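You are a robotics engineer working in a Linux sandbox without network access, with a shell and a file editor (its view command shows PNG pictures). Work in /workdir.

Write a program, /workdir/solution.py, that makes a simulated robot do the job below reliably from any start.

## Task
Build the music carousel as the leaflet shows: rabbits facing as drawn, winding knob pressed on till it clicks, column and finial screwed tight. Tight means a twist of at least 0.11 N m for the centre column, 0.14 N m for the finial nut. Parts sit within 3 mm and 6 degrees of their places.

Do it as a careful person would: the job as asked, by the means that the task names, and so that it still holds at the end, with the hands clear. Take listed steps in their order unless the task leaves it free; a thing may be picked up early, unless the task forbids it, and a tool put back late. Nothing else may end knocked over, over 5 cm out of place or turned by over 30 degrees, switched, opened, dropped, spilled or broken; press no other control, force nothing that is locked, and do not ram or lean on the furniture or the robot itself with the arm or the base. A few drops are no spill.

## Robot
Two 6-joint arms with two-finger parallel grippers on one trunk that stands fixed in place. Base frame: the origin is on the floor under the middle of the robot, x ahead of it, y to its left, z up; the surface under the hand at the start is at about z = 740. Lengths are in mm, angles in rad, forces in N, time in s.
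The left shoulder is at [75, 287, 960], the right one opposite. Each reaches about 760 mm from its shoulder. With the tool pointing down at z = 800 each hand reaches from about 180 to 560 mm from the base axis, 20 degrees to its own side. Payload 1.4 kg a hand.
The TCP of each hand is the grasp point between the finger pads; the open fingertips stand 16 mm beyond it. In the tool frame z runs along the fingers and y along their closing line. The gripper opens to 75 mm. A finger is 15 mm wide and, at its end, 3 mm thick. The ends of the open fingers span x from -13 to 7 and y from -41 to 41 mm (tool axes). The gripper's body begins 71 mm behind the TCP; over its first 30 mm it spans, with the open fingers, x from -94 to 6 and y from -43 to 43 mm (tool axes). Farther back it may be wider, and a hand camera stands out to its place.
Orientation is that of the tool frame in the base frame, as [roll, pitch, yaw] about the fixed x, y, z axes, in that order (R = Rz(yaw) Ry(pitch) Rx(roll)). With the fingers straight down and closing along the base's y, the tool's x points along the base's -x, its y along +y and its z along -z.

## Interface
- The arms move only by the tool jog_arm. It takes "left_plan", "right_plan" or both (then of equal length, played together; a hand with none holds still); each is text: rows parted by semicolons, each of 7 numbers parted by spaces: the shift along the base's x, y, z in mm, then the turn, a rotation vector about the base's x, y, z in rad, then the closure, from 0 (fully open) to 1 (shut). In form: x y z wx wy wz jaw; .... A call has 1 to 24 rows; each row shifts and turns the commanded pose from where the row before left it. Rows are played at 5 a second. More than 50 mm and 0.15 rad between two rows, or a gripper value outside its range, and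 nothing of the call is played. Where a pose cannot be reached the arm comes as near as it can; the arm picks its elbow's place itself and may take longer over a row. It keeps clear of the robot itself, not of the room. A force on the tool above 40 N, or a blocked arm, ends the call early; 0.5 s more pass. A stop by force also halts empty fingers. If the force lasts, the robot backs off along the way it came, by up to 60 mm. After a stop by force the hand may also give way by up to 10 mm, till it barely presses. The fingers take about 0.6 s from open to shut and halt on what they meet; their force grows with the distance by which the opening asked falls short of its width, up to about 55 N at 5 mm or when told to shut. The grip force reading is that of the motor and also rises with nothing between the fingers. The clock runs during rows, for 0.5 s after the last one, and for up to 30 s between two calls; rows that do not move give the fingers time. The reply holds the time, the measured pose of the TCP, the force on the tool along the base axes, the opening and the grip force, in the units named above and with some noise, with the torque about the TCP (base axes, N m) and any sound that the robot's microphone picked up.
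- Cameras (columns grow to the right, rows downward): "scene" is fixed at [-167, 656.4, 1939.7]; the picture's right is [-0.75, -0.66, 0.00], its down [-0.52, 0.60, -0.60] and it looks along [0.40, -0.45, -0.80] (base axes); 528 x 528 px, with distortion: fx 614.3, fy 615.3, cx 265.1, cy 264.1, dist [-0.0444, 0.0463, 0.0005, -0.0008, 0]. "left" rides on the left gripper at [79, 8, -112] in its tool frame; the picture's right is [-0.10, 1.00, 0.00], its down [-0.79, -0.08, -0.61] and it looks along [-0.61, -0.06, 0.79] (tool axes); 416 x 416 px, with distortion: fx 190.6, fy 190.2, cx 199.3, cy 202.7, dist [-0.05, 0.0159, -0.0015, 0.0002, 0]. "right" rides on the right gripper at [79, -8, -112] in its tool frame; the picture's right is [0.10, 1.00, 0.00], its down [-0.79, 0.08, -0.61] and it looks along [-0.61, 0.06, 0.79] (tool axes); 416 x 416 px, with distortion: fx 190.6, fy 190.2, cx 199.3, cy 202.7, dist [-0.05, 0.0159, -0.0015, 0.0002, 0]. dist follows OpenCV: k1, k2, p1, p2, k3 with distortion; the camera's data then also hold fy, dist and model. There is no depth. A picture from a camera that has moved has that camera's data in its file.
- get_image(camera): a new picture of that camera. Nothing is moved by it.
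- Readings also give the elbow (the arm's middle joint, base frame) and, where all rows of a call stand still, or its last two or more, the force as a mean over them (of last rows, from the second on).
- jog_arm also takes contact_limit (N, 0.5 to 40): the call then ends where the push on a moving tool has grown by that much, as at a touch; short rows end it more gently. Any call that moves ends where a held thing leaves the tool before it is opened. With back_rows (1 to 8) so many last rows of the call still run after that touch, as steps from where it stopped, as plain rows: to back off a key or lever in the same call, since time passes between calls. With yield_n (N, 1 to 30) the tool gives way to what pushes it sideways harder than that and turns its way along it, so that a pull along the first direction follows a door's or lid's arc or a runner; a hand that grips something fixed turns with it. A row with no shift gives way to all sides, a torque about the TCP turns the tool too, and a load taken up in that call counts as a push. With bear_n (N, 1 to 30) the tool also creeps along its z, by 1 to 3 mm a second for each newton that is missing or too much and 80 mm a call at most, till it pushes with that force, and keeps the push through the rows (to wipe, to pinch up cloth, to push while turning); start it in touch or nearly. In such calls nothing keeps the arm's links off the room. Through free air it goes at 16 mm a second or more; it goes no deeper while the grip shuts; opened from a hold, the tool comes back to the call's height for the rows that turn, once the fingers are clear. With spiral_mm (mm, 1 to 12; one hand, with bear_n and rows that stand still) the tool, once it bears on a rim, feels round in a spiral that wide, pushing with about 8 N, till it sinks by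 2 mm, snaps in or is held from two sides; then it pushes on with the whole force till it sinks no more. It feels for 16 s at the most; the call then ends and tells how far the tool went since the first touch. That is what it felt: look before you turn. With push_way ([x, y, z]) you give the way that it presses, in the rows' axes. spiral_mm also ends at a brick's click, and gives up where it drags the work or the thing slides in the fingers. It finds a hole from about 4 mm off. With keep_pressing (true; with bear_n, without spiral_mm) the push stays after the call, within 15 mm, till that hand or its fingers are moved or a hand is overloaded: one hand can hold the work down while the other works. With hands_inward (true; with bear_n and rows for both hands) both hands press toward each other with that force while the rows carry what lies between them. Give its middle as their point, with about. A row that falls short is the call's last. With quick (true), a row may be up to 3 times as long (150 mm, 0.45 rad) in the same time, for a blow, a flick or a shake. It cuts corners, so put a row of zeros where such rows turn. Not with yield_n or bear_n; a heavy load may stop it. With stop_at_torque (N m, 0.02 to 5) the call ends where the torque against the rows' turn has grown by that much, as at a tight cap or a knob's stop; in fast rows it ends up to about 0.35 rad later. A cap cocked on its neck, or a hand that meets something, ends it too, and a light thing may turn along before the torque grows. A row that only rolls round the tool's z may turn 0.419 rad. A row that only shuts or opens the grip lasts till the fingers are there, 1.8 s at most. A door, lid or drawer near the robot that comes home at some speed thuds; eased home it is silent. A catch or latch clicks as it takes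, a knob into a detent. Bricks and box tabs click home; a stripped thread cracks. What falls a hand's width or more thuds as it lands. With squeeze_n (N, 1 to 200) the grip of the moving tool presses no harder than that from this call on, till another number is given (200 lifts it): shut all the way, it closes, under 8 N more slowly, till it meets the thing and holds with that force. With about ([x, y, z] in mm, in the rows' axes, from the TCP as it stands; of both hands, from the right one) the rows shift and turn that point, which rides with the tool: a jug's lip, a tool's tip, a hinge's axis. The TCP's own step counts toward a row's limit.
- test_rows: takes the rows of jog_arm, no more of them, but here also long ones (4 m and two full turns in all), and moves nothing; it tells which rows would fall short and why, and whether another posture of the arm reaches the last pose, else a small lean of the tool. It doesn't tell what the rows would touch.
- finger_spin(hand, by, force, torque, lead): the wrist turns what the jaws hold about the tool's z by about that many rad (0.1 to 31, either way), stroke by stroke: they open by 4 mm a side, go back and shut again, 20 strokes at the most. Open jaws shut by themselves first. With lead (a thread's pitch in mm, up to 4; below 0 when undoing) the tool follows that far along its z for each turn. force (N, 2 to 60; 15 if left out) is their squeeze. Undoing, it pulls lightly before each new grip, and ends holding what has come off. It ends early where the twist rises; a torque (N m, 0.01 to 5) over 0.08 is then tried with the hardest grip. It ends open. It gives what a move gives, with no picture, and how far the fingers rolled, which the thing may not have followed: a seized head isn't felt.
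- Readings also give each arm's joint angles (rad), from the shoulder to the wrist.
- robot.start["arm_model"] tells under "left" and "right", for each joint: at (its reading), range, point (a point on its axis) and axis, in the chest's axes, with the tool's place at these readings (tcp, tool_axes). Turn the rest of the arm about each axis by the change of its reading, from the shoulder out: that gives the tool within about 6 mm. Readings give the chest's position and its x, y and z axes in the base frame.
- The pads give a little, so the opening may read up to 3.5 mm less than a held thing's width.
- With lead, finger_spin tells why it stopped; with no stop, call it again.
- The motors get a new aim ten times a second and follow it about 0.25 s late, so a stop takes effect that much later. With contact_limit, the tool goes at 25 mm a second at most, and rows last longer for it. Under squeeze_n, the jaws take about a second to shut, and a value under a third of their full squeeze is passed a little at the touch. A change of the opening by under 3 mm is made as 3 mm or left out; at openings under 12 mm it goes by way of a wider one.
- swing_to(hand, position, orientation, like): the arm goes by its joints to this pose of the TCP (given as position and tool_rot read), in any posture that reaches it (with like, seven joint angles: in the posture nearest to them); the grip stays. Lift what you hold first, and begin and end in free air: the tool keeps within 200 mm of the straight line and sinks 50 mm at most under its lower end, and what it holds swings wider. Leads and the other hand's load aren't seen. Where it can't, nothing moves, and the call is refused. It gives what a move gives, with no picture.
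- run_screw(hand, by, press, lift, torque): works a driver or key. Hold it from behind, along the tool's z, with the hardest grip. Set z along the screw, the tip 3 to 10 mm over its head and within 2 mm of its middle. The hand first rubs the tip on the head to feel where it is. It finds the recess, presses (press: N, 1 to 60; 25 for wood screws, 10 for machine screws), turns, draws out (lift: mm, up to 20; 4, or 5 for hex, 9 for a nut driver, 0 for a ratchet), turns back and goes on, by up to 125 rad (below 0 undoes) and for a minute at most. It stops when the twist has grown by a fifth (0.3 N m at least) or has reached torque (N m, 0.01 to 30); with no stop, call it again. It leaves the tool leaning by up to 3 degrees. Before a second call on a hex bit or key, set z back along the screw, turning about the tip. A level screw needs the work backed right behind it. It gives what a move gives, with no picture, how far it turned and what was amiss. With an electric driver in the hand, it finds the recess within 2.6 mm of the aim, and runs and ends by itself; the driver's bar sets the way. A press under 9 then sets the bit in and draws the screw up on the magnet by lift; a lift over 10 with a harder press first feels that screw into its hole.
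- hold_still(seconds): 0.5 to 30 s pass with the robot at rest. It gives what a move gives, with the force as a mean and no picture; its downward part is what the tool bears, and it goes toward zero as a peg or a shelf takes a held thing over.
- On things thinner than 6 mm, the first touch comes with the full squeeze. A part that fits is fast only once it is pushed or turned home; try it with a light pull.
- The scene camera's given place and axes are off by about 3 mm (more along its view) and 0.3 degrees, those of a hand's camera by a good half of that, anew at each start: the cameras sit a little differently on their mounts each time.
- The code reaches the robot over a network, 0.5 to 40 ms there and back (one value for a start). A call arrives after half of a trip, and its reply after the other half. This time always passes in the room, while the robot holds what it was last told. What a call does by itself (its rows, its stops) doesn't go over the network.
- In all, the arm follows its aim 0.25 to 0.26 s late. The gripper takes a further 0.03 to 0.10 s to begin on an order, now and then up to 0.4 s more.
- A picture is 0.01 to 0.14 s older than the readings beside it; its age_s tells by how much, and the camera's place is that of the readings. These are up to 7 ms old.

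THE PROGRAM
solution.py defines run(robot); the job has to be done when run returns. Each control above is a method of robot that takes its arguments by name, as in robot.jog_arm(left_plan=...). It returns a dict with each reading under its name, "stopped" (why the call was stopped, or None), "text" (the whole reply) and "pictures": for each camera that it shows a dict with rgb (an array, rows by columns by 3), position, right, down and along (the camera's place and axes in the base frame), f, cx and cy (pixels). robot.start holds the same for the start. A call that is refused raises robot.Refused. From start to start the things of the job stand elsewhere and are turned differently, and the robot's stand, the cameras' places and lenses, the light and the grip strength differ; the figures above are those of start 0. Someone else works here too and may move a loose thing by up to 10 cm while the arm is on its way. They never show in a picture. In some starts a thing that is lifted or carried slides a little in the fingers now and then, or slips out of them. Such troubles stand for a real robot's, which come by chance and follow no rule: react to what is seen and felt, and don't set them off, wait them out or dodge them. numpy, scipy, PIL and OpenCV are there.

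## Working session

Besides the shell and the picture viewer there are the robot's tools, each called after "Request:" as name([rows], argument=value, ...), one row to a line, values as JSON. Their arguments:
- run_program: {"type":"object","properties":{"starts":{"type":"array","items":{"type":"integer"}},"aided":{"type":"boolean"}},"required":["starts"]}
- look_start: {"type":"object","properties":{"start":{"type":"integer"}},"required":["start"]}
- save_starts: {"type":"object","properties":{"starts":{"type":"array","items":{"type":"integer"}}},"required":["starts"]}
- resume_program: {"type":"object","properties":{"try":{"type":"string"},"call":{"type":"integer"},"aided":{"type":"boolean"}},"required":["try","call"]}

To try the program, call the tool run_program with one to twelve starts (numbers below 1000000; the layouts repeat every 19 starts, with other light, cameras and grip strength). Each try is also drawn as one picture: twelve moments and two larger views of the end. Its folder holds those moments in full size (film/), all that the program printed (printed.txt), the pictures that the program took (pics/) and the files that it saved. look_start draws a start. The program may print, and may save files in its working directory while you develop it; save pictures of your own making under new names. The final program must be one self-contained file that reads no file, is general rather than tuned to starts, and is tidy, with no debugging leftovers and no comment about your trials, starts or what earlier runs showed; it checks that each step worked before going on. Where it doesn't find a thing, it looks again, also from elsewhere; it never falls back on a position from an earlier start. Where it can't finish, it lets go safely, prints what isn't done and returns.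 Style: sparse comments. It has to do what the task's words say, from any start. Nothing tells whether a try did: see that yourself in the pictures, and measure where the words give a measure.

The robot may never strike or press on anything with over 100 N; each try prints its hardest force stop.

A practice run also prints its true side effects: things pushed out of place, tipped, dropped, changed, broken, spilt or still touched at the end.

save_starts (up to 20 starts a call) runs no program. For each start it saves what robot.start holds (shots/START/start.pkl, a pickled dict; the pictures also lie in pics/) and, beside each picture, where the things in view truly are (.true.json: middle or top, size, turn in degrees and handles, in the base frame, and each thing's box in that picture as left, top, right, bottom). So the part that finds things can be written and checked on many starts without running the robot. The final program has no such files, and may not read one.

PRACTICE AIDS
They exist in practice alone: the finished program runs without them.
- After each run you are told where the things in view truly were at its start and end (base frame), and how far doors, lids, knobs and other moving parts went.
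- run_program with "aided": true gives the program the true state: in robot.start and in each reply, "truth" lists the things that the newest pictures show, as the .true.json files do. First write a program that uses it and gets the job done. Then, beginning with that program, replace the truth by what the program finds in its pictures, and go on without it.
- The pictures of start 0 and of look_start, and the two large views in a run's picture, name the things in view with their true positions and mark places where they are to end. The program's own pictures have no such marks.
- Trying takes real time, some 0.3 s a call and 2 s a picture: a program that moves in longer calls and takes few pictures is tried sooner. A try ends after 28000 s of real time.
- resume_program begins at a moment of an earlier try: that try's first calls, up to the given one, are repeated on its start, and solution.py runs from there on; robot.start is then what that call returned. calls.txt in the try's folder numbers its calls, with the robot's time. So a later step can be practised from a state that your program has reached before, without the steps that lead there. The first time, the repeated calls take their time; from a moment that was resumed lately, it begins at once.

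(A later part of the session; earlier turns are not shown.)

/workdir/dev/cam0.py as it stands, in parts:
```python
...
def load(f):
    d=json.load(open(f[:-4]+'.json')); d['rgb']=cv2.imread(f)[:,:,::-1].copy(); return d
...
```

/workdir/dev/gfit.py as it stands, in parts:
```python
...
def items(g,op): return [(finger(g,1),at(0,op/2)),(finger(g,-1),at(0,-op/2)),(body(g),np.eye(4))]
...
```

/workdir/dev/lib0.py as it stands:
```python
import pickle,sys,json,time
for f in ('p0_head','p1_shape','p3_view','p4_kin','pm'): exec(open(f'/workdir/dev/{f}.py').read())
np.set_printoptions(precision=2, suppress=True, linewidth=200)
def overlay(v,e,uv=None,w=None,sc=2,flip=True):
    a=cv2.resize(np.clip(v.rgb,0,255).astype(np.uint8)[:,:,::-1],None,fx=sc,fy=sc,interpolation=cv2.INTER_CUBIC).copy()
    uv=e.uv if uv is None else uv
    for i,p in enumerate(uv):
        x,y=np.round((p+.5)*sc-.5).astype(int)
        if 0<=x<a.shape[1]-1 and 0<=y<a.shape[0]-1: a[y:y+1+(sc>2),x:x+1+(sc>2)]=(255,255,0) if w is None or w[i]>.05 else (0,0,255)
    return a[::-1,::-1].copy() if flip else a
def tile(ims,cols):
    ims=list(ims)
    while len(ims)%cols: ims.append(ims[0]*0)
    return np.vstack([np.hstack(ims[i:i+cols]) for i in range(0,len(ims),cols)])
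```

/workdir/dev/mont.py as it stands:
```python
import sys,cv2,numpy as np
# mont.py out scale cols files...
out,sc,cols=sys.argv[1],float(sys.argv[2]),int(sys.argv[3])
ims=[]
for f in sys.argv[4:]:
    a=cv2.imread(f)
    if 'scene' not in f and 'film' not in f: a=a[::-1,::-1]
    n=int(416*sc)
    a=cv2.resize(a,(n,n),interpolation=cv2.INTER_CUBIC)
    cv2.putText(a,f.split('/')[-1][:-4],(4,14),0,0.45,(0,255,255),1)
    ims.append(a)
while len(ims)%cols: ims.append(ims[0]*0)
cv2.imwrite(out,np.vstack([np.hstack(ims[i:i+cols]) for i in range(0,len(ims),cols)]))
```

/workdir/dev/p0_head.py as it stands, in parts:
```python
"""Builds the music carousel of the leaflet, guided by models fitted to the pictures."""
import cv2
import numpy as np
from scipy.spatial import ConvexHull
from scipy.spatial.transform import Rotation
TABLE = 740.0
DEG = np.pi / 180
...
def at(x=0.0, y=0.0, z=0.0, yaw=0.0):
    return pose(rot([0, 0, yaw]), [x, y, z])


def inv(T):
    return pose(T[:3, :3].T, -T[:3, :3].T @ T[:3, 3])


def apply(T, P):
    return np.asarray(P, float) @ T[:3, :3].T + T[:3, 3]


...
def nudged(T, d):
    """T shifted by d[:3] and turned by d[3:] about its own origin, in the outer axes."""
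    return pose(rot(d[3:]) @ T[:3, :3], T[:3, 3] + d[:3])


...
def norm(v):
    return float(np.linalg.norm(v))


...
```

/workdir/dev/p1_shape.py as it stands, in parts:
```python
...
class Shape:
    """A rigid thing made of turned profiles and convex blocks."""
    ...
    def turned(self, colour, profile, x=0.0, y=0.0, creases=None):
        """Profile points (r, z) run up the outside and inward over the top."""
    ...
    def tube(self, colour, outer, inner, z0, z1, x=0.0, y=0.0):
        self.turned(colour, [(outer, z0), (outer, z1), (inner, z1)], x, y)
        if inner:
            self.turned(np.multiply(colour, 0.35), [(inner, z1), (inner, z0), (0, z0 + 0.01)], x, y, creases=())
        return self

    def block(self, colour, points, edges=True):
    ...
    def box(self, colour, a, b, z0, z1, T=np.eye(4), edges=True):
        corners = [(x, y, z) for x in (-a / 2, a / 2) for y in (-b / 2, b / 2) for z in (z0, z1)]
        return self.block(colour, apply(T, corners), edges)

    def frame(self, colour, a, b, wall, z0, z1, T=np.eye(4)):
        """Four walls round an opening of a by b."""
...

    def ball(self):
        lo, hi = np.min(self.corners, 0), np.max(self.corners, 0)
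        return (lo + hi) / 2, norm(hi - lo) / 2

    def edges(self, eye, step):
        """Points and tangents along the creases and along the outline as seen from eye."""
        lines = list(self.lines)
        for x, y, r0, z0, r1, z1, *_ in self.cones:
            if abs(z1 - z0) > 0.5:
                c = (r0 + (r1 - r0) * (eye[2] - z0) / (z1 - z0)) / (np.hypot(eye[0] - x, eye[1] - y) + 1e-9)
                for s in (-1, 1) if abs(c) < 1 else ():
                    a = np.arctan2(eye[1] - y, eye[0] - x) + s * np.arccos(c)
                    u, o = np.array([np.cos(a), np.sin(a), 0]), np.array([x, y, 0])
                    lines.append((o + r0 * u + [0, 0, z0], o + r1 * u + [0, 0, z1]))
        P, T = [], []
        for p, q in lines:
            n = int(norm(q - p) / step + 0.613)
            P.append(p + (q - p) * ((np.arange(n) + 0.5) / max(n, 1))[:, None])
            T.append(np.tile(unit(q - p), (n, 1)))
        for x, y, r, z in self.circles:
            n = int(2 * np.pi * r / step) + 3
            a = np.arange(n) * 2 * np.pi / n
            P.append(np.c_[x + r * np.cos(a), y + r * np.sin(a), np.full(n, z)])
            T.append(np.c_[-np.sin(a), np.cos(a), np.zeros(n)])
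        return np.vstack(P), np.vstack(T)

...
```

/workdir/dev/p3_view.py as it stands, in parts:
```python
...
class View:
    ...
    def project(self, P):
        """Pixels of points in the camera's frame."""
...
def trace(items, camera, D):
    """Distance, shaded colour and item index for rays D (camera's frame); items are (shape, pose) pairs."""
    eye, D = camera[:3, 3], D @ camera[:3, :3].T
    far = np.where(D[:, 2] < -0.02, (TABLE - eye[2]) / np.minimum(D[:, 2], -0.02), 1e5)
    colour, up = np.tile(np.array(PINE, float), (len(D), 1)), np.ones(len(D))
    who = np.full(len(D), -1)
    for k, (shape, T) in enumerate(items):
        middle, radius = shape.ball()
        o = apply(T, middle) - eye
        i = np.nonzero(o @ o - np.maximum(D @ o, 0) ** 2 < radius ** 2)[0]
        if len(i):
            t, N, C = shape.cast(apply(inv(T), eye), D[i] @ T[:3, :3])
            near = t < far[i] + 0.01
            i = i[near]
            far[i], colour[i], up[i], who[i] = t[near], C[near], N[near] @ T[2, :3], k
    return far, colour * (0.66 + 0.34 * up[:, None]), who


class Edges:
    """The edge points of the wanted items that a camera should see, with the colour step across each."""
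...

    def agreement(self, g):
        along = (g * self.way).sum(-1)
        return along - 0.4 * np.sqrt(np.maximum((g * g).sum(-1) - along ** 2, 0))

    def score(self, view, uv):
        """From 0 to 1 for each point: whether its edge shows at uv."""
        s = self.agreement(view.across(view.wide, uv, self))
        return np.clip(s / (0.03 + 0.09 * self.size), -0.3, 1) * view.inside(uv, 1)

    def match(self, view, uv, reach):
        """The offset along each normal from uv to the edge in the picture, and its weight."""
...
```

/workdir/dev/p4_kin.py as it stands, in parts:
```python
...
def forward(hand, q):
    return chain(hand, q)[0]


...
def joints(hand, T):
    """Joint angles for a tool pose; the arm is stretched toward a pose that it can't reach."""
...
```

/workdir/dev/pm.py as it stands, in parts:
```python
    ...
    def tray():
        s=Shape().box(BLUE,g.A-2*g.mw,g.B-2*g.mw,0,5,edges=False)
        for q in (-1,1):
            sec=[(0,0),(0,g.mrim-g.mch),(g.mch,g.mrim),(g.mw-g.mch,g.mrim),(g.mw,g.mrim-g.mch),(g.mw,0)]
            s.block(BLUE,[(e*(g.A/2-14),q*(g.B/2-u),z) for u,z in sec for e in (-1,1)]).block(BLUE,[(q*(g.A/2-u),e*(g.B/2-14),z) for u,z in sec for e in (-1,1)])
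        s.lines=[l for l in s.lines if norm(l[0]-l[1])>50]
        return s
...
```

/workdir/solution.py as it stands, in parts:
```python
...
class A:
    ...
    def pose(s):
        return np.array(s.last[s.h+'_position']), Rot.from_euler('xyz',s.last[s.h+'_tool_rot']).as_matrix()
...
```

```bash
cd /workdir; cat > /tmp/c.py <<'E'
import json,glob,pickle,numpy as np
for s in sorted(list(range(19))+list(range(100,119)),key=lambda s:(s%19,s)):
    th={}
    for f in glob.glob(f'shots/{s}/pics/*.true.json'):
        for t in json.load(open(f))['things']: th.setdefault(t['name'],t)
    st=pickle.load(open(f'shots/{s}/start.pkl','rb'))
    c=th.get('music box case',{}); d=th.get('carousel deck',{}); t=th.get('carousel turntable',{})
    print(s,s%19,c.get('centre'),c.get('yaw'),d.get('centre'),d.get('yaw'),t.get('centre'),t.get('yaw'),st['chest position'],np.round(st['pictures']['scene']['position']),round(st['pictures']['scene']['f']),np.round(st['left_position']),np.round(st['right_position']))
E
python /tmp/c.py
```

```text
0 0 [549.0, 12.0, 785.0] -64.0 [514.0, 406.0, 756.0] -82.0 [595.0, -226.0, 754.0] -91.0 [-0.1, 0.0, 960.0] [-167.  656. 1940.] 614 [ 262.   79. 1011.] [ 237. -490.  999.]
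114 0 [549.0, 12.0, 785.0] -64.0 [514.0, 406.0, 756.0] -82.0 [596.0, -226.0, 754.0] -91.0 [-0.1, 0.1, 959.9] [ -93.  584. 2019.] 623 [321.  95. 967.] [ 237. -489.  967.]
1 1 [525.0, 95.0, 785.0] -83.0 [560.0, 449.0, 756.0] -89.0 [590.0, -180.0, 754.0] -90.0 [0.1, -0.1, 960.0] [ 181. -438. 1706.] 482 [306. 131. 967.] [ 306. -132.  988.]
115 1 [525.0, 95.0, 785.0] -83.0 [560.0, 449.0, 756.0] -89.0 [590.0, -180.0, 754.0] -90.0 [-0.1, -0.2, 959.9] [ -57.  644. 2016.] 612 [306. 130. 994.] [ 255. -469.  966.]
2 2 [530.0, 33.0, 785.0] -91.0 [554.0, 377.0, 756.0] -103.0 [596.0, -237.0, 754.0] -92.0 [-0.1, -0.1, 959.9] [ 172. -563. 1660.] 482 [319. 102. 967.] [ 349. -183.  967.]
116 2 [530.0, 33.0, 785.0] -91.0 [554.0, 378.0, 756.0] -103.0 [596.0, -237.0, 754.0] -92.0 [-0.1, 0.0, 959.9] [  23.    2. 1492.] 244 [265.  62. 988.] [ 298. -150. 1022.]
3 3 [525.0, 40.0, 785.0] -94.0 [525.0, 394.0, 756.0] -83.0 [590.0, -230.0, 754.0] -90.0 [-0.2, -0.2, 960.0] [ 241.  -75. 1866.] 414 [ 282.  432. 1003.] [ 298. -150. 1012.]
117 3 [525.0, 40.0, 785.0] -94.0 [525.0, 393.0, 756.0] -83.0 [590.0, -230.0, 754.0] -90.0 [-0.0, -0.0, 960.1] [  23.    0. 1492.] 236 [312. 114. 967.] [ 328. -220.  968.]
4 4 [552.0, 11.0, 785.0] -93.0 [567.0, 352.0, 756.0] -97.0 [587.0, -229.0, 754.0] -88.0 [-0.2, 0.1, 959.9] [-108. -522. 1984.] 664 [ 264.   66. 1006.] [ 320. -230. 1009.]
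118 4 [552.0, 11.0, 785.0] -93.0 [567.0, 352.0, 756.0] -97.0 [587.0, -229.0, 754.0] -88.0 [-0.0, 0.0, 959.9] [ 240.   54. 1890.] 383 [318. 100. 968.] [ 232. -494. 1013.]
5 5 [560.0, 14.0, 785.0] -103.0 [562.0, 391.0, 756.0] -93.0 [582.0, -225.0, 754.0] -89.0 [-0.1, -0.1, 960.2] [ 246. -558. 1674.] 453 [320.  92. 968.] [ 361. -216.  967.]
100 5 [560.0, 14.0, 785.0] -103.0 [562.0, 391.0, 756.0] -93.0 [582.0, -225.0, 754.0] -89.0 [0.1, -0.3, 959.9] [  26.   -0. 1495.] 238 [320.  94. 967.] [ 323. -227. 1019.]
6 6 [560.0, 26.0, 785.0] -78.0 [557.0, 371.0, 756.0] -90.0 [590.0, -230.0, 754.0] -90.0 [-0.1, -0.1, 960.1] [  30.    0. 1501.] 231 [315. 110. 967.] [ 236. -490.  966.]
101 6 [560.0, 25.0, 785.0] -78.0 [558.0, 371.0, 756.0] -90.0 [590.0, -230.0, 754.0] -90.0 [-0.1, -0.1, 960.1] [ 248.  640. 1608.] 455 [283. 430. 966.] [ 324. -225. 1009.]
7 7 [552.0, 13.0, 785.0] -80.0 [573.0, 395.0, 756.0] -92.0 [587.0, -221.0, 754.0] -88.0 [-0.1, 0.2, 959.7] [ 220.  590. 1688.] 462 [282. 430. 966.] [ 237. -491.  966.]
102 7 [552.0, 13.0, 785.0] -80.0 [573.0, 395.0, 756.0] -92.0 [587.0, -221.0, 754.0] -88.0 [0.1, 0.0, 960.0] [  96.  387. 2167.] 596 [268.  53. 995.] [ 237. -490. 1024.]
8 8 [448.0, -321.0, 785.0] -74.0 [504.0, 70.0, 756.0] -89.0 [533.0, -554.0, 754.0] -88.0 [-0.2, -0.0, 960.2] [ 103. -803. 1702.] 476 [268. -41. 966.] [ 159. -541.  967.]
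103 8 [448.0, -322.0, 785.0] -74.0 [504.0, 70.0, 756.0] -89.0 [533.0, -555.0, 754.0] -88.0 [0.0, -0.1, 960.0] [ 151. -847. 1689.] 460 [265. -49. 968.] [ 159. -542. 1032.]
9 9 [538.0, 32.0, 785.0] -86.0 [565.0, 371.0, 756.0] -91.0 [592.0, -220.0, 754.0] -89.0 [-0.1, 0.2, 960.1] [ 141.  201. 1828.] 395 [ 263.   73. 1004.] [ 239. -489.  997.]
104 9 [538.0, 32.0, 785.0] -86.0 [565.0, 371.0, 756.0] -91.0 [592.0, -220.0, 754.0] -89.0 [0.1, 0.2, 959.9] [  25.   -2. 1494.] 263 [321.  93. 967.] [ 344. -194.  967.]
10 10 [525.0, 5.0, 785.0] -90.0 [552.0, 345.0, 756.0] -104.0 [582.0, -222.0, 754.0] -90.0 [0.1, 0.0, 959.9] [  -5. -486. 1595.] 445 [286. 427. 964.] [ 330. -216.  967.]
105 10 [525.0, 5.0, 785.0] -90.0 [552.0, 345.0, 756.0] -104.0 [582.0, -222.0, 754.0] -90.0 [0.0, -0.0, 960.1] [ 2.300e+01 -1.000e+00  1.492e+03] 266 [318.  99. 968.] [ 344. -191.  967.]
11 11 [529.0, 20.0, 785.0] -87.0 [565.0, 364.0, 756.0] -99.0 [589.0, -236.0, 754.0] -93.0 [0.2, 0.1, 960.0] [ 226.  330. 1812.] 498 [286. 428. 967.] [ 320. -232. 1001.]
106 11 [529.0, 20.0, 785.0] -87.0 [565.0, 364.0, 756.0] -99.0 [589.0, -236.0, 754.0] -93.0 [0.0, 0.0, 959.9] [ 221.   10. 1878.] 380 [285. 428. 967.] [ 234. -493.  995.]
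12 12 [466.0, -312.0, 785.0] -110.0 [503.0, 70.0, 756.0] -90.0 [544.0, -570.0, 754.0] -90.0 [0.1, 0.2, 960.2] [ 138. -833. 1709.] 466 [270. -49. 968.] [ 159. -547.  967.]
107 12 [466.0, -312.0, 785.0] -110.0 [503.0, 70.0, 756.0] -90.0 [545.0, -570.0, 754.0] -90.0 [-0.1, -0.0, 960.0] [ 122. -838. 1701.] 472 [274. -18. 968.] [ 158. -548.  990.]
13 13 [433.0, -323.0, 785.0] -103.0 [505.0, 55.0, 756.0] -94.0 [536.0, -565.0, 754.0] -89.0 [0.2, 0.2, 959.9] [  47. -828. 1674.] 482 [272.  -3. 968.] [ 159. -546.  967.]
108 13 [433.0, -323.0, 785.0] -103.0 [505.0, 56.0, 756.0] -94.0 [536.0, -565.0, 754.0] -89.0 [0.0, 0.0, 959.9] [   9. -786. 1684.] 514 [273.  -1. 968.] [ 158. -544. 1005.]
14 14 [556.0, 27.0, 785.0] -86.0 [544.0, 397.0, 756.0] -85.0 [584.0, -223.0, 754.0] -91.0 [-0.0, -0.1, 960.0] [ 155. -467. 1698.] 492 [282. 433. 966.] [ 299. -149. 1005.]
109 14 [556.0, 27.0, 785.0] -86.0 [544.0, 397.0, 756.0] -85.0 [584.0, -223.0, 754.0] -91.0 [-0.0, -0.2, 960.0] [ 2.300e+01 -1.000e+00  1.492e+03] 242 [282. 433. 965.] [ 329. -218. 1002.]
15 15 [528.0, 46.0, 785.0] -96.0 [558.0, 396.0, 756.0] -93.0 [590.0, -230.0, 754.0] -90.0 [0.1, 0.2, 960.1] [2.500e+01 1.000e+00 1.494e+03] 250 [259.  92. 998.] [ 339. -203.  967.]
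110 15 [528.0, 46.0, 785.0] -96.0 [558.0, 396.0, 756.0] -93.0 [590.0, -230.0, 754.0] -90.0 [0.0, -0.0, 959.8] [ 282.  620. 1680.] 443 [282. 434. 965.] [ 241. -492.  967.]
16 16 [456.0, -311.0, 785.0] -102.0 [499.0, 42.0, 756.0] -90.0 [544.0, -555.0, 754.0] -91.0 [0.1, -0.0, 959.9] [  49. -852. 1640.] 518 [272. -32. 968.] [ 159. -539.  967.]
111 16 [456.0, -311.0, 785.0] -102.0 [499.0, 43.0, 756.0] -90.0 [545.0, -554.0, 754.0] -90.0 [0.2, -0.0, 960.0] [ 151. -330. 1851.] 455 [272. -10. 968.] [ 159. -540.  966.]
17 17 [546.0, 37.0, 785.0] -97.0 [554.0, 388.0, 756.0] -96.0 [591.0, -206.0, 754.0] -89.0 [0.0, -0.0, 959.7] [ 147.  513. 1698.] 504 [278. 436. 963.] [ 366. -261.  967.]
112 17 [546.0, 37.0, 785.0] -97.0 [554.0, 388.0, 756.0] -96.0 [591.0, -206.0, 754.0] -89.0 [0.1, 0.0, 960.0] [  28.    3. 1498.] 231 [322.  94. 967.] [ 336. -208.  967.]
18 18 [530.0, 14.0, 785.0] -90.0 [559.0, 389.0, 756.0] -96.0 [589.0, -213.0, 754.0] -89.0 [-0.0, -0.1, 960.0] [ 129.  654. 1575.] 512 [282. 432. 988.] [ 340. -199.  967.]
113 18 [530.0, 14.0, 785.0] -90.0 [559.0, 389.0, 756.0] -96.0 [589.0, -213.0, 754.0] -89.0 [0.1, -0.1, 960.2] [ 198.  663. 1623.] 465 [283. 432. 965.] [ 239. -493.  966.]
```

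```bash
cd /workdir; cat solution.py | tail -45; cat > /tmp/c.py <<'E'
exec(open('/workdir/dev/lib0.py').read())
np.set_printoptions(precision=3)
for s in list(range(8)):
    st=pickle.load(open(f'shots/{s}/start.pkl','rb'))
    for h in ('right','left'):
        a=np.array(st[h+'_joint angles']); sg=SIDE[h]
        q=np.array([a[0]*sg,a[1],a[3],a[4],(a[5]-np.pi/2)*sg,a[6]*sg])
        T=pose(Rotation.from_euler('xyz',st[h+'_tool_rot']).as_matrix(),st[h+'_position'])
        print(s,h,gap(T,forward(h,q))*[1,1,1,1e3,1e3,1e3],(joints(h,T)-q)*1e3, st[h+'_joint angles'][:2],st[h+'_tool_rot'],st[h+'_position'])
print({k:v for k,v in st['pictures']['right'].items() if k!='rgb'})
print(st['text']); print(st['arm_model']['right'])
E
python /tmp/c.py
```

```text
    sg=1 if h=='right' else -1
    R=rv([0,0,q[0]*sg]); p=np.array([60,-300*sg,960.])+R@[20,0,0]
    R=R@rv([0,q[1],0]); p=p+R@[0,0,264]
    R=R@rv([0,q[3],0]); p=p+R@[-60,0,245]
    R=R@rv([0,q[4],0]); p=p+R@[0,0,74]
    R=R@rv([(q[5]-np.pi/2)*sg,0,0])@rv([0,0,q[6]*sg]); return p+R@[44,0,166.3],R
def aim(tg,yaw,tilt,dist,ang):
    R=tool(yaw,tilt); a=np.radians(ang)
    cam=np.array(tg,float)-dist*R@np.array([-np.sin(a),0,np.cos(a)])
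    return cam-R@np.array([79,-8,-112.]),R
import io,contextlib
def run(robot):
    R=A(robot,'right'); out={}
    def raw(rows,**kw):
        R.last=robot.jog_arm(right_plan=';'.join(' '.join('%.5f'%x for x in list(r)+[R.jaw]) for r in rows),**kw)
        for r in rows: R.p=R.p+r[:3]; R.R=rv(r[3:])@R.R
        p,Q=R.pose(); return np.r_[p-R.p,lg(Q@R.R.T)*1000]
    with contextlib.redirect_stdout(io.StringIO()):
        R.go([420,-310,900],tool(0,0))
    Z=np.zeros(6); ez=np.eye(6)[2]; ex=np.eye(6)[0]
    def series(name,f,n):
        a=np.array([f(i) for i in range(n)]); out[name]=a
        print(name,'mean',a.mean(0),'sd',a.std(0),'dsd',np.diff(a,axis=0).std(0))
    series('zero',lambda i:raw([Z]),6)
    series('tiny.001',lambda i:raw([ez*.001*(-1)**i]),12)
    series('tiny.05',lambda i:raw([ez*.05*(-1)**i]),12)
    series('tiny.3',lambda i:raw([ez*.3*(-1)**i]),12)
    series('tiny.3hold',lambda i:raw([ez*.3*(-1)**i,Z,Z]),12)
    series('tiny.3x6',lambda i:raw([ez*.3,-ez*.3]*3),10)
    series('down1',lambda i:raw([-ez]),16)
    series('up1lim',lambda i:raw([ez],contact_limit=10),16)
    series('down4',lambda i:raw([-ez*4]),10)
    series('up10',lambda i:raw([ez*2]*5),6)
    for k in ('tiny.3','down1','down4'): print(k); print(out[k][:10])
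    R.go([330,-330,850],tool(0,0),jaw=1); R.go([330,-330,765],step=15)
    S=[]
    for i in range(8):
        raw([-ez*4,-ez*4,Z,Z,Z]); q=ik('right',*R.pose()); qc=ik('right',R.p,R.R)
        print(R.pose()[0],R.p[2],(qc-q)*1000,R.last['right_mean force'],R.last['right_moment'],R.last['stopped']); S.append((q,qc,R.last['right_mean force'],R.last['right_moment']))
        if i==3:
            for d in (ex,np.eye(6)[1]):
                for s in (1,-2,1):
                    raw([d*s*10,Z,Z,Z]); q=ik('right',*R.pose()); qc=ik('right',R.p,R.R); S.append((q,qc,R.last['right_mean force'],R.last['right_moment']))
    pickle.dump((out,S),open('log.pkl','wb'))
    R.go([330,-330,850])
0 right [-0.166  0.104 -0.307 -0.019 -1.395  0.443] [-0.56  -1.837  2.945 -2.191 -0.899 -0.995] [-0.705, 0.068] [-3.129, 0.002, 3.14] [237.0, -490.0, 999.4]
0 left [ 0.045  0.042 -0.001  0.121  1.148  0.403] [ 0.568  0.85  -0.856  0.938  0.68   0.163] [0.735, 0.232] [3.14, 0.005, 3.138] [262.5, 78.6, 1010.8]
1 right [ 0.41   0.027  0.088  1.629 -0.715 -2.416] [-1.342 -0.099 -0.348 -0.993 -1.053  1.074] [0.524, 0.239] [3.136, -0.002, -3.137] [305.5, -132.3, 988.5]
1 left [-0.233  0.056  0.296 -0.644 -1.009 -0.586] [-0.244 -1.996  1.147 -0.346  0.052  0.342] [0.525, 0.243] [-3.136, 0.0, 3.138] [306.1, 131.1, 967.2]
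2 right [ 0.18   0.139  0.195 -0.873  0.533  1.598] [ 0.701  1.689 -2.911  2.016  0.652 -0.894] [0.335, 0.312] [3.14, -0.005, -3.14] [348.8, -183.4, 966.8]
2 left [ 0.207  0.104  0.166 -1.894 -0.812  0.402] [ 1.12  -1.24   0.878 -1.362  1.137  0.715] [0.583, 0.344] [3.14, 0.005, 3.138] [318.6, 101.9, 967.2]
3 right [ 0.047  0.368 -0.418  0.745  0.728 -0.41 ] [ 0.382  0.857  0.781 -1.347 -0.995  0.797] [0.487, 0.183] [3.134, 0.002, -3.138] [298.0, -149.6, 1011.7]
3 left [-0.59   0.078 -0.085 -0.345  1.272  0.569] [ 1.049 -0.707  1.327  0.669 -0.247  0.482] [-0.456, 0.091] [3.129, 0.002, -3.137] [281.7, 432.4, 1003.3]
4 right [ 0.014 -0.245 -0.303  0.205  0.781  1.591] [-0.755  0.43   0.848 -0.552 -0.37  -2.347] [0.225, 0.159] [3.138, -0.003, -3.14] [320.1, -230.0, 1008.6]
4 left [-0.066  0.014  0.084  0.198  1.468 -0.572] [ 0.265  1.027 -1.391  1.577  0.862  0.832] [0.752, 0.267] [-3.133, -0.002, 3.138] [264.4, 66.2, 1005.9]
5 right [0.064 0.105 0.18  0.556 0.428 0.59 ] [ 0.014  0.633 -1.476  1.131 -0.642 -0.575] [0.237, 0.316] [3.136, 0.0, -3.14] [360.6, -215.9, 967.0]
5 left [-0.371 -0.145  0.02   0.726 -0.334  0.423] [-1.208 -0.836  1.009 -0.051 -0.799 -1.626] [0.597, 0.37] [-3.133, 0.002, 3.138] [320.4, 91.5, 967.8]
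6 right [ 0.475  0.209 -0.337  1.096 -0.857  0.451] [ 0.87   0.931  0.189 -1.053 -1.386  0.429] [-0.709, 0.063] [-3.13, 0.0, 3.14] [235.6, -489.9, 966.5]
6 left [-0.031 -0.038 -0.025 -0.619  0.499  0.414] [ 0.277  0.027  0.154 -0.091  0.789 -0.14 ] [0.564, 0.311] [-3.135, 0.0, 3.138] [314.6, 110.3, 967.2]
7 right [0.031 0.031 0.057 1.51  1.12  2.439] [ 0.189  1.387 -1.535  1.958 -0.423 -2.249] [-0.709, 0.075] [-3.133, -0.005, 3.14] [236.8, -491.4, 966.3]
7 left [ 0.058  0.187  0.046 -1.257 -0.76   0.573] [ 1.381  0.405 -0.767  0.219  1.466  0.803] [-0.45, 0.091] [3.133, 0.0, -3.14] [282.4, 430.5, 965.8]
{'position': array([ 157.9, -497.7, 1078.8]), 'right': array([-0.095,  0.995, -0.009]), 'down': array([0.789, 0.081, 0.609]), 'along': array([ 0.607,  0.051, -0.793]), 'f': 190.6, 'cx': 199.3, 'cy': 202.7, 'fy': 190.2, 'dist': array([-0.05 ,  0.016, -0.002,  0.   ,  0.   ]), 'model': 'radial', 'age_s': 0.036}
time_s: 0.0
left_position: [282.4, 430.5, 965.8]
left_tool_rot: [3.133, 0.0, -3.14]
left_contact_force: [0.4, -0.2, -0.6]
left_moment: [-0.02, -0.04, 0.01]
left_opening: 74.9
left_grasp_force: 0.1
left_joint angles: [-0.45, 0.091, 0.0, 1.787, 1.26, 1.58, -0.449]
left_elbow: [99.9, 318.8, 1222.9]
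right_position: [236.8, -491.4, 966.3]
right_tool_rot: [-3.133, -0.005, 3.14]
right_contact_force: [-0.2, -0.6, 0.4]
right_moment: [-0.01, 0.01, -0.04]
right_opening: 74.9
right_grasp_force: 0.1
right_joint angles: [-0.709, 0.075, 0.0, 1.803, 1.26, 1.581, -0.705]
right_elbow: [90.0, -326.0, 1222.9]
chest position: [-0.1, 0.2, 959.7]
chest axes: [[1.0, 0.0, 0.0], [0.0, 1.0, 0.0], [0.0, 0.0, 1.0]]
{'at': [-0.70843, 0.0754, 0.0, 1.80275, 1.26083, 1.58074, -0.70581], 'range': [[-2.58309, 3.01942], [-1.53589, 2.05949], [0.0, 0.0], [0.03491, 3.05433], [-1.53589, 1.53589], [0.03491, 3.10669], [-2.05949, 2.05949]], 'point': [[60.0, -300.0, -40.9], [75.2, -313.0, 0.0], [75.2, -313.0, 0.0], [90.3, -325.9, 263.2], [281.4, -489.7, 246.3], [311.6, -515.5, 172.4], [281.4, -490.1, 137.0]], 'axis': [[0.0, 0.0, 1.0], [0.6506, 0.7594, 0.0], [0.0, 0.0, 0.0], [0.6506, 0.7594, 0.0], [0.6506, 0.7594, 0.0], [-0.7594, 0.6506, -0.0026], [-0.0045, -0.0093, -0.9999]], 'slides': [False, False, False, False, False, False, False], 'tcp': [236.8, -491.3, 6.2], 'tool_axes': [[-1.0, 0.0025, 0.0045], [0.0025, 1.0, -0.0093], [-0.0045, -0.0093, -0.9999]]}
```

```bash
cd /workdir; head -c 9000 runs/006_start8/printed.txt; ls runs/006_start8
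```

```text
zero mean [-0.15 -1.5   1.25  1.61 -7.    3.6 ] sd [0.05 0.   0.05 0.   0.   0.  ] dsd [0.04 0.   0.04 0.   0.   0.  ]
tiny.001 mean [ 0.11 -1.37  1.31  1.61 -9.    3.6 ] sd [0.09 0.09 0.03 0.   0.   0.  ] dsd [0.04 0.06 0.03 0.   0.   0.  ]
tiny.05 mean [ 0.75 -0.53  1.67  1.6  -8.    1.93] sd [0.05 0.2  0.04 0.   1.   0.75] dsd [0.04 0.18 0.06 0.   0.85 0.57]
tiny.3 mean [ 0.62  0.09  1.37  1.6  -5.    1.6 ] sd [0.61 0.1  0.2  0.   0.   0.  ] dsd [0.38 0.07 0.28 0.   0.   0.  ]
tiny.3hold mean [ 0.28 -0.16  0.75  1.59 -2.92  0.47] sd [0.51 0.3  0.31 0.   1.26 0.71] dsd [0.24 0.26 0.28 0.   1.05 0.74]
tiny.3x6 mean [-0.18 -0.31  0.63  1.59 -1.2   0.79] sd [0.1  0.21 0.05 0.   0.98 0.6 ] dsd [0.09 0.24 0.05 0.   0.94 0.63]
down1 mean [ 0.01 -0.07  2.69  1.59 -4.87  0.94] sd [0.36 0.27 0.7  0.   1.45 0.76] dsd [0.55 0.35 0.49 0.   1.39 0.9 ]
up1lim mean [-0.46 -0.18 -1.03  1.59  1.38  0.4 ] sd [0.35 0.35 1.51 0.   3.22 0.86] dsd [0.51 0.53 0.44 0.   1.96 1.07]
down4 mean [ 0.42 -0.11  2.48  1.69 -3.9   0.26] sd [0.52 0.14 0.97 0.3  2.43 0.63] dsd [0.54 0.23 0.6  0.47 2.33 0.77]
up10 mean [-1.25  0.05 -3.2   1.59  8.33  0.13] sd [0.41 0.26 0.65 0.   0.94 1.03] dsd [0.42 0.39 1.12 0.01 1.5  1.38]
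tiny.3
[[-0.1  0.   1.4  1.6 -5.   1.6]
 [-0.1  0.   1.7  1.6 -5.   1.6]
 [-0.1  0.   1.4  1.6 -5.   1.6]
 [-0.1  0.   1.7  1.6 -5.   1.6]
 [-0.1  0.   1.4  1.6 -5.   1.6]
 [ 1.2  0.   1.4  1.6 -5.   1.6]
 [ 1.2  0.1  1.2  1.6 -5.   1.6]
 [ 1.2  0.1  1.5  1.6 -5.   1.6]
 [ 1.1  0.3  1.1  1.6 -5.   1.6]
 [ 1.1  0.2  1.3  1.6 -5.   1.6]]
down1
[[ 0.4   0.2   1.1   1.6  -4.    2.6 ]
 [ 0.2   0.3   1.7   1.6  -4.    2.6 ]
 [ 0.4  -0.3   2.6   1.59 -5.    0.41]
 [-0.3   0.1   2.1   1.6  -3.    1.6 ]
 [ 0.5  -0.1   2.2   1.59 -5.    0.41]
 [-0.5   0.3   2.3   1.6  -3.    1.6 ]
 [ 0.3   0.1   2.7   1.59 -5.    0.41]
 [-0.3  -0.1   2.3   1.59 -5.    0.41]
 [ 0.2  -0.3   2.9   1.59 -7.    0.41]
 [ 0.2  -0.3   3.9   1.59 -7.    0.41]]
down4
[[ 1.2  -0.1   0.6   1.59 -2.    0.41]
 [ 0.2  -0.3   1.3   1.59  0.    0.41]
 [-0.6   0.2   1.4   1.59  0.    1.59]
 [ 0.1  -0.1   2.8   1.59 -5.    0.6 ]
 [ 0.   -0.1   3.3   2.59 -7.   -0.4 ]
 [ 0.1   0.    3.8   1.59 -5.    0.6 ]
 [ 0.8  -0.1   3.    1.59 -7.    0.6 ]
 [ 0.9  -0.2   2.9   1.59 -5.   -0.4 ]
 [ 0.8  -0.3   3.    1.59 -5.   -0.4 ]
 [ 0.7  -0.1   2.7   1.59 -3.   -0.4 ]]
right go [ 330. -330.  850.] err [1.3 0.1 0.3] [-0.02  0.29  0.03] F [1.3, -0.3, 0.2] q [-0.094, 0.297, 0.0, 2.019, 0.831, 1.571, -0.094] None [] 1.2s
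right go [ 330. -330.  765.] err [1.4 0.1 2.7] [ 0.03 -0.11  0.09] F [-0.7, 0.7, 0.3] q [-0.094, 0.492, 0.0, 2.14, 0.508, 1.571, -0.096] None [] 1.7s
[ 330.9 -329.9  762.4] 757.0 [ -0.6   12.42   0.     9.84 -24.3    0.4    1.  ] [-1.17, -0.33, 4.32] [0.03, -0.19, 0.0] None
[ 330.2 -330.4  761.1] 749.0 [ -0.01  34.38   0.    11.02 -48.23  -1.88   1.58] [-2.7, -0.69, 9.89] [0.07, -0.4, -0.01] None
[ 328.5 -331.1  759.5] 741.0 [  2.3   53.07   0.    14.34 -78.2   -2.67   3.89] [-4.29, -0.43, 15.4] [0.16, -0.76, 0.01] None
[ 327.7 -331.2  758.5] 733.0 [   1.56   74.34    0.     17.49 -107.4    -5.15    3.14] [-6.33, -0.44, 21.77] [0.28, -1.05, -0.01] None
[ 322.1 -333.3  754.4] 725.0 [  10.67   80.34    0.     22.17 -146.32   -4.13   12.16] [-4.8, -1.65, 25.2] [0.3, -0.85, -0.04] None
[ 321.2 -333.   752.9] 717.0 [   9.12  101.29    0.     22.52 -172.47   -5.77   10.59] [-7.99, -1.2, 31.69] [0.41, -1.58, 0.01] None
[ 317.4 -334.2  757.3] 709.0 [  12.73  133.6     0.     31.57 -236.58   -9.31   12.05] [-10.89, -0.81, 39.09] [0.02, 0.02, -0.01] stopped in row 4 (right hand): the force on the tool passed its limit at 40 N (the readings are from after the stop); the commanded pose is now the measured one
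[ 321.6 -334.4  755.6] 701.0 [  11.86  161.37    0.     26.68 -239.37   -9.15   12.12] [-3.08, -1.17, 11.14] [0.19, -0.65, 0.0] None
right go [ 330. -330.  850.] err [-10.   -4.2  37.8] [-0.2   3.61 -0.03] F [0.4, 0.5, -1.1] q [-0.106, 0.25, 0.0, 1.929, 1.025, 1.581, -0.106] None [] 1.5s
calls.txt
film
film.png
log.pkl
pics
printed.txt
solution.py
```

```bash
cd /workdir/dev
python - <<'E'
s=open('p1_shape.py').read()
s=s.replace('''    def edges(self, eye, step):''','''    def distance(self, P):
        """About how far each point lies outside the shape."""
        d = np.full(len(P), np.inf)
        for x, y, r0, z0, r1, z1, *_ in self.cones:
            if z1 > z0 + 0.05:
                side = np.hypot(P[:, 0] - x, P[:, 1] - y) - np.interp(P[:, 2], (z0, z1), (r0, r1))
                end = np.maximum(z0 - P[:, 2], P[:, 2] - z1)
                d = np.minimum(d, np.where((side > 0) & (end > 0), np.hypot(side, end), np.maximum(side, end)))
        for planes, _ in self.hulls:
            d = np.minimum(d, (P @ planes[:, :3].T + planes[:, 3]).max(1))
        return d

    def edges(self, eye, step):''')
s=s.replace('''    def ball(self):
        lo, hi''','''    @cached_property
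    def ball(self):
        lo, hi''')
open('p1_shape.py','w').write(s)
s=open('p3_view.py').read().replace('shape.ball()','shape.ball'); open('p3_view.py','w').write(s)
s=open('p0_head.py').read().replace('import cv2\n','from functools import cached_property\n\nimport cv2\n',1).replace('from scipy.spatial import','from scipy.linalg import block_diag\nfrom scipy.spatial import'); open('p0_head.py','w').write(s)
E
cat > p2_parts.py <<'E'


# ---------------------------------------------------------------- the kit and the gripper

PINE, WALNUT, MAPLE, BARK = (205, 172, 118), (92, 62, 48), (185, 145, 85), (60, 42, 30)
BRASS, STEEL, AMBER, WHITE = (190, 138, 35), (140, 135, 125), (215, 148, 30), (215, 210, 195)
GREEN, FIR, PINK, BLUE, SLATE = (135, 190, 115), (38, 95, 48), (200, 105, 130), (100, 120, 135), (80, 95, 108)
DARK = (45, 44, 40)

SPINDLE, PIN, SHAFT = (20, 0), (-28, -17), (-58, -28)
TREES = ((-74, 18), (-52, 55))
SADDLES = [at(yaw=k * np.pi / 2) @ at(0, -36) for k in range(4)]
SOCKETS = [at(yaw=(k + 0.5) * np.pi / 2) @ at(49) for k in range(4)]

# What lies where on each tray.
LAYOUT = {
    "base tray": [("movement", 115, -105), ("large gear", -45, -95), ("small gear", 40, -100), ("deck", -50, 60),
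                  ("tree", 110, 20), ("tree", 110, 90), ("knob", -125, -100)],
    "top tray": [("turntable", -85, 75), ("column", 122, -110), ("canopy", 60, 75), ("finial", 130, -15)]
    + [("rabbit", -115 + 65 * k, -45) for k in range(4)] + [("pole", -115 + 55 * k, -110) for k in range(4)],
}


def tray_shape(name):
    s = Shape().box(BLUE, 312, 292, 0, 5, edges=False)
    rim = [(0, 0), (0, 10.1), (1.2, 11.3), (2.8, 11.3), (4, 10.1), (4, 0)]
    for side in (-1, 1):
        s.block(BLUE, [(end * 146, side * (150 - u), z) for u, z in rim for end in (-1, 1)])
        s.block(BLUE, [(side * (160 - u), end * 136, z) for u, z in rim for end in (-1, 1)])
    s.lines = [(p, q) for p, q in s.lines if norm(p - q) > 50]
    cups = {"tree": (8, 5, 5, 13.5), "pole": (8, 5.4, 5, 17), "column": (15, 12.4, 5, 14.7)}
    for kind, x, y in LAYOUT[name]:
        if kind in cups:
            s.tube(SLATE, *cups[kind], x, y)
        elif kind == "rabbit":
            s.frame(SLATE, 27, 13.2, 2.3, 5, 12, at(x, y))
    return s


def kit_shapes():
    S = {name: tray_shape(name) for name in LAYOUT}
    s = S["case"] = Shape().frame(WALNUT, 174, 134, 8, 0, 43.3).box(WALNUT, 174, 134, 0, 7.6)
    s.turned(BRASS, [(7.8, 7.6), (7.8, 24.5), (3.7, 24.5), (3.7, 88.5), (2.2, 90), (0, 90)], *SPINDLE)
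    s.turned(BRASS, [(4.9, 7.6), (4.9, 24), (2.7, 24), (2.7, 38.3), (1.7, 39.3), (0, 39.3)], *PIN)
    s.frame(MAPLE, 44.5, 36.9, 2.4, 7.6, 12.2, at(*SHAFT))
    s = S["movement"] = Shape().box(STEEL, 41.2, 33.4, 0, 15.2).tube(BRASS, 10, 0, 18, 21.8)
    s.turned((170, 160, 145), [(2.9, 21.8), (2.9, 55.5), (1.9, 56.5), (0, 56.5)])
    S["small gear"] = Shape().turned(WHITE, [(21.2, 0), (21.2, 3.9), (7.9, 3.9)]).tube(WHITE, 7.9, 2.7, 3.9, 15)
    S["large gear"] = Shape().turned(AMBER, [(29, 0), (29, 3.7), (9.2, 3.7)]).tube(AMBER, 9.2, 4.2, 3.7, 15)
    s = S["deck"] = Shape().box(GREEN, 190, 150, 6, 10.6).tube(MAPLE, 12.9, 4.3, 10.6, 21.8, *SPINDLE)
    s.turned((30, 40, 25), [(4.4, 10.62), (0, 10.62)], *SHAFT)
    for place in TREES:
        s.tube(BARK, 7.8, 4, 10.6, 19, *place)
    s = S["tree"] = Shape().turned(BARK, [(4.2, 0), (4.2, 16)], creases=())
    s.turned(FIR, [(9, 16), (11.3, 20), (11.3, 33.5), (5, 46.8), (0, 49)], creases=(0,))
    S["knob"] = Shape().turned(BRASS, [(11.1, 0), (11.1, 15), (9, 17), (0, 17)])
    s = S["turntable"] = Shape().turned((150, 85, 85), [(56, 0), (56, 6)])
    s.turned(MAPLE, [(56, 6), (11, 6)], creases=()).tube(MAPLE, 11, 4.1, 6, 18)
    for saddle, socket in zip(SADDLES, SOCKETS):
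        s.frame(PINK, 24.9, 11, 3.1, 6, 12.8, saddle).tube(BRASS, 7.4, 4.1, 6, 16.4, *socket[:2, 3])
    s = S["column"] = Shape().turned(PINK, [(10.9, 0), (10.9, 71.6), (3.9, 71.6)])
    s.turned((140, 100, 25), [(3.9, 71.6), (3.9, 94.4), (2.9, 95.4), (0, 95.4)], creases=(1,))
    s = S["rabbit"] = Shape().box((165, 125, 65), 24.2, 9.7, 0, 11.6).box(PINK, 9, 10.7, 22, 30.4, at(-3.8))
    for outline in ([(-12.5, 12), (-13, 24), (-9, 29.5), (2, 30), (10.5, 24), (10, 12)],
                    [(-13, 15), (-18, 18), (-18, 20), (-13, 21.5)],
                    [(2, 30), (5, 33.5), (10.5, 35), (14, 33.5), (18, 29.5), (17.5, 26.5), (10.5, 24)],
                    [(5, 33.5), (2.5, 43), (4, 45), (9.5, 44.5), (10.5, 35)]):
        s.block(WHITE, [(x, y, z) for x, z in outline for y in (-5, 5)])
    S["pole"] = Shape().turned(BRASS, [(4, 0), (4, 67), (3, 68), (0, 68)], creases=(0, 1))
    s = S["canopy"] = Shape().turned((210, 160, 165), [(60, 0), (60, 10.8), (11.4, 24.6)])
    s.tube(PINK, 11.4, 4.2, 24.6, 34.8)
    S["finial"] = Shape().turned(BRASS, [(10.6, 0), (10.6, 11.7), (2.4, 25.4), (0, 25.4)])
    return S


SHAPES = kit_shapes()

# A finger's sections in the tool frame: z, x of the back edge, y of the inner and of the outer face.
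FINGER = np.array([(13.6, -4, -0.2, 2.7), (0, -19.1, 0.4, 5.2), (-12, -28.6, 0.9, 7.2), (-30, -43.6, 1.6, 14.5),
                   (-42, -53.3, 2.1, 19.6), (-50, -68, 2.5, 22.9), (-56, -94, 2.7, 23.7), (-63.3, -94, 3, 24.5)])
FRONT, TIP = 6.5, 16.0


def finger_shape(side, carriage):
    s = Shape()
    levels = [[(x, side * y, z) for x in (FRONT, back) for y in ys] for z, back, *ys in FINGER]
    for lower, upper in zip(levels, levels[1:]):
        s.block(DARK, lower + upper)
    if carriage:
        s.box(DARK, 48.5, 60.6, -69.5, -63.2, at(-19.8, -5.2 * side))
    return s


def palm_shape(side):
    s = Shape().box(DARK, 86, 81.6, -80, -70.6, at(-45, -2.7 * side)).box(DARK, 70, 73.4, -86.9, -80, at(-43.4))
    return s.turned(DARK, [(28.4, -170), (28.4, -86.9)], -44)


def gripper_points(opening):
    """Points over the fingers, the palm, the wrist and the camera, to keep clear of things."""
    P = []
    for z in np.arange(TIP, -65, -4):
        back, inner, outer = (np.interp(-z, -FINGER[:, 0], FINGER[:, k]) for k in (1, 2, 3))
        P += [(x, side * (opening / 2 + y), z) for side in (-1, 1) for y in (inner, outer)
              for x in np.linspace(back, FRONT, int((FRONT - back) / 6) + 2)]
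    P += [(x, y, z) for x in np.linspace(-94, 6, 14) for y in np.linspace(-43, 43, 12) for z in (-64, -100)]
    P += [(x, y, z) for x in (-110, -44, 10) for y in (-45, 0, 45) for z in (-140, -190)]
    P += [(x, y, z) for x in (20, 45, 65, 80, 98) for y in (-22, 0, 22) for z in (-98, -130)]
    return np.array(P)
E
cat > p5_world.py <<'E'


# ---------------------------------------------------------------- where things are

def spread(xy, z=0.03, tilt=0.02, yaw=0.0):
    """Standard deviations of a pose, from millimetres and degrees."""
    return np.array([xy, xy, z, tilt * DEG, tilt * DEG, yaw * DEG])


class Thing:
    """A part or a camera. Its pose is held in the frame of what carries it."""

    def __init__(self, kind, parent, local, shape=None):
        self.kind, self.parent, self.local, self.shape = kind, parent, local, shape or SHAPES.get(kind)
        self.index = np.arange(0)
        self.shown, self.seen = 0.0, 0.0

    def pose(self):
        return self.local if self.parent is None else self.parent.pose() @ self.local

    def shift(self, d):
        self.local = nudged(self.local, d)

    def twists(self, size):
        """The motion about the base's origin for a unit change of each estimated number."""
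        M = np.zeros((6, size)) if self.parent is None else self.parent.twists(size)
        if len(self.index):
            R = np.eye(3) if self.parent is None else self.parent.pose()[:3, :3]
            M[:, self.index] = np.block([[R, np.cross(self.pose()[:3, 3], R.T).T], [np.zeros((3, 3)), R]])
        return M


class World:
    """One Kalman filter over the things, the cameras and the arms' errors, fed with edges."""

    def __init__(self):
        self.nodes, self.things, self.cov = [], [], np.zeros((0, 0))
        self.random = np.random.default_rng(0)

    def enrol(self, node, sigma):
        node.index = len(self.cov) + np.arange(len(sigma))
        self.cov = block_diag(self.cov, np.diag(np.square(sigma)))
        self.nodes.append(node)
        if getattr(node, "shape", None):
            self.things.append(node)
        return node

    def loosen(self, node, sigma):
        self.cov[node.index, node.index] += np.square(sigma)

    def put(self, thing, parent, T, sigma):
        thing.parent, thing.local = parent, T if parent is None else inv(parent.pose()) @ T
        self.cov[thing.index] = self.cov[:, thing.index] = 0
        self.loosen(thing, sigma)

    def shift(self, d):
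        for node in self.nodes:
            if d[node.index].any():
                node.shift(d[node.index])

    def linearise(self, view, camera, things, wanted):
        """The edges to expect, and how their pixels move with the estimated numbers."""
        eye, items = camera.pose(), [(t.shape, t.pose()) for t in things]
        e = Edges(view, eye, items, [things.index(t) for t in wanted])
        size = len(self.cov)
        J, own = np.zeros((len(e.uv), 2, size)), camera.twists(size)
        for k in np.unique(e.item):
            m = e.item == k
            P = apply(items[k][1], e.point[m])
            g = np.stack([view.project(apply(inv(eye), P + 0.01 * d)) - e.uv[m] for d in np.eye(3)], -1) / 0.01
            J[m] = np.concatenate([g, np.cross(P[:, None], g)], -1) @ (things[k].twists(size) - own)
        return e, J

    def search(self, view, e, J):
        """The likeliest change of the estimate, where it's too unsure for the edges to be matched at once."""
        values, vectors = np.linalg.eigh(self.cov)
        root = vectors * np.sqrt(np.maximum(values, 0))
        share = e.trust / np.sqrt(20 + np.bincount(e.item, e.trust)[e.item])
        chosen = self.random.choice(len(share), min(260, len(share)), False, share / share.sum())
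        few, A = e.subset(chosen), (J[chosen] @ root).reshape(-1, len(root))
        _, sizes, ways = np.linalg.svd(A / np.sqrt(len(chosen)), full_matrices=False)
        count = min(8, (sizes > 0.8).sum())
        if count == 0 or sizes[0] < 1.5:
            return np.zeros(len(root))
        sizes, ways = sizes[:count], ways[:count]
        A = A @ ways.T
        Z = self.random.normal(size=(int(min(6000, 100 * np.prod(1 + sizes[:3] / 2))), count)) * 1.3
        Z[0] = 0
        for pixels in (3.0, 2.0, 1.3, 0.8, 0.5, 0):
            merit = np.concatenate([few.score(view, few.uv + (z @ A.T).reshape(len(z), -1, 2)).sum(1)
                                    for z in np.array_split(Z, len(Z) // 300 + 1)]) - 0.5 * (Z ** 2).sum(1)
            best = Z[np.argsort(-merit)[:16]]
            Z = np.vstack([best, np.repeat(best, 25, 0)
                           + self.random.normal(size=(25 * len(best), count)) * np.minimum(pixels / sizes, 0.7)])
        return root @ ways.T @ best[0]

    def observe(self, view, camera, wanted, screens=()):
        """Fits the estimate to a picture, and notes for each thing how much of it showed and matched."""
        things = self.things + list(screens)
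        for thing in things:
            thing.shown = thing.seen = 0.0
        e, J = self.linearise(view, camera, things, wanted)
        if e.trust.sum() < 5:
            return
        moved = self.search(view, e, J)
        self.shift(moved)
        belief = np.ones(len(things))
        for reach in (4.0, 3.0, 2.0):
            e, J = self.linearise(view, camera, things, wanted)
            offset, weight = e.match(view, e.uv, reach)
            J = np.einsum("ni,nik->nk", e.normal, J)
            active = np.nonzero(np.abs(J).sum(0) > 1e-6)[0]
            J, P = J[:, active], self.cov[:, active]
            counted = weight * belief[e.item] / (1 + np.bincount(e.item, weight)[e.item] / 60) / 0.5 ** 2
            miss = offset
            for _ in range(5):
                w = counted / (1 + (miss / (0.3 * reach)) ** 2)
                H = J.T @ (J * w[:, None])
                gain = P @ np.linalg.inv(np.eye(len(active)) + H @ P[active])
                total = gain @ (J.T @ (w * (offset + J @ moved[active])))
                miss = offset - J @ (total - moved)[active]
            self.shift(total - moved)
            moved = total
            shown = np.bincount(e.item, e.trust, len(things))
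            seen = np.bincount(e.item, weight * (np.abs(miss) < 1.1), len(things)) / (shown + 1e-6)
            belief = np.clip((seen - 0.12) / 0.2, 0, 1)
        self.cov = self.cov - gain @ H @ P.T
        self.cov = (self.cov + self.cov.T) / 2
        for thing, a, b in zip(things, shown, seen):
            thing.shown, thing.seen = a, b

    def clearance(self, P, skip=()):
        """How near the points come to the table or to a thing."""
        least = P[:, 2].min() - TABLE
        for thing in self.things:
            if thing not in skip:
                Q = apply(inv(thing.pose()), P)
                middle, radius = thing.shape.ball
                Q = Q[np.linalg.norm(Q - middle, axis=1) < radius + min(least, 40)]
                if len(Q):
                    least = min(least, thing.shape.distance(Q).min())
        return least
E
python - <<'E'
s=open('p3_view.py').read()
s=s.replace('''    def agreement(self, g):''','''    def subset(self, chosen):
        few = copy(self)
        few.__dict__ = {name: value[chosen] for name, value in vars(self).items()}
        return few

    def agreement(self, g):''')
open('p3_view.py','w').write(s)
s=open('p0_head.py').read().replace('from functools','from copy import copy\nfrom functools',1); open('p0_head.py','w').write(s)
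E
cat > /tmp/c.py <<'E'
import pickle,numpy as np
st=pickle.load(open('/workdir/shots/3/start.pkl','rb'))
np.set_printoptions(precision=8)
print({k:v for k,v in st['pictures']['right'].items() if k!='rgb'})
E
python /tmp/c.py; cd ..; python dev/mont.py v/a.png 0.95 5 shots/{0,1,2,3,4,6,8,10,12,15,16,17,18,100,116,102,111,118,113,109}/pics/000_scene.png
```

```text
{'position': array([ 219.4, -158.6, 1123.9]), 'right': array([-0.1021,  0.9948,  0.008 ]), 'down': array([0.7849, 0.0756, 0.615 ]), 'along': array([ 0.6111,  0.0691, -0.7885]), 'f': 190.6, 'cx': 199.3, 'cy': 202.7, 'fy': 190.2, 'dist': array([-0.05  ,  0.0159, -0.0015,  0.0002,  0.    ]), 'model': 'radial', 'age_s': 0.034}
```

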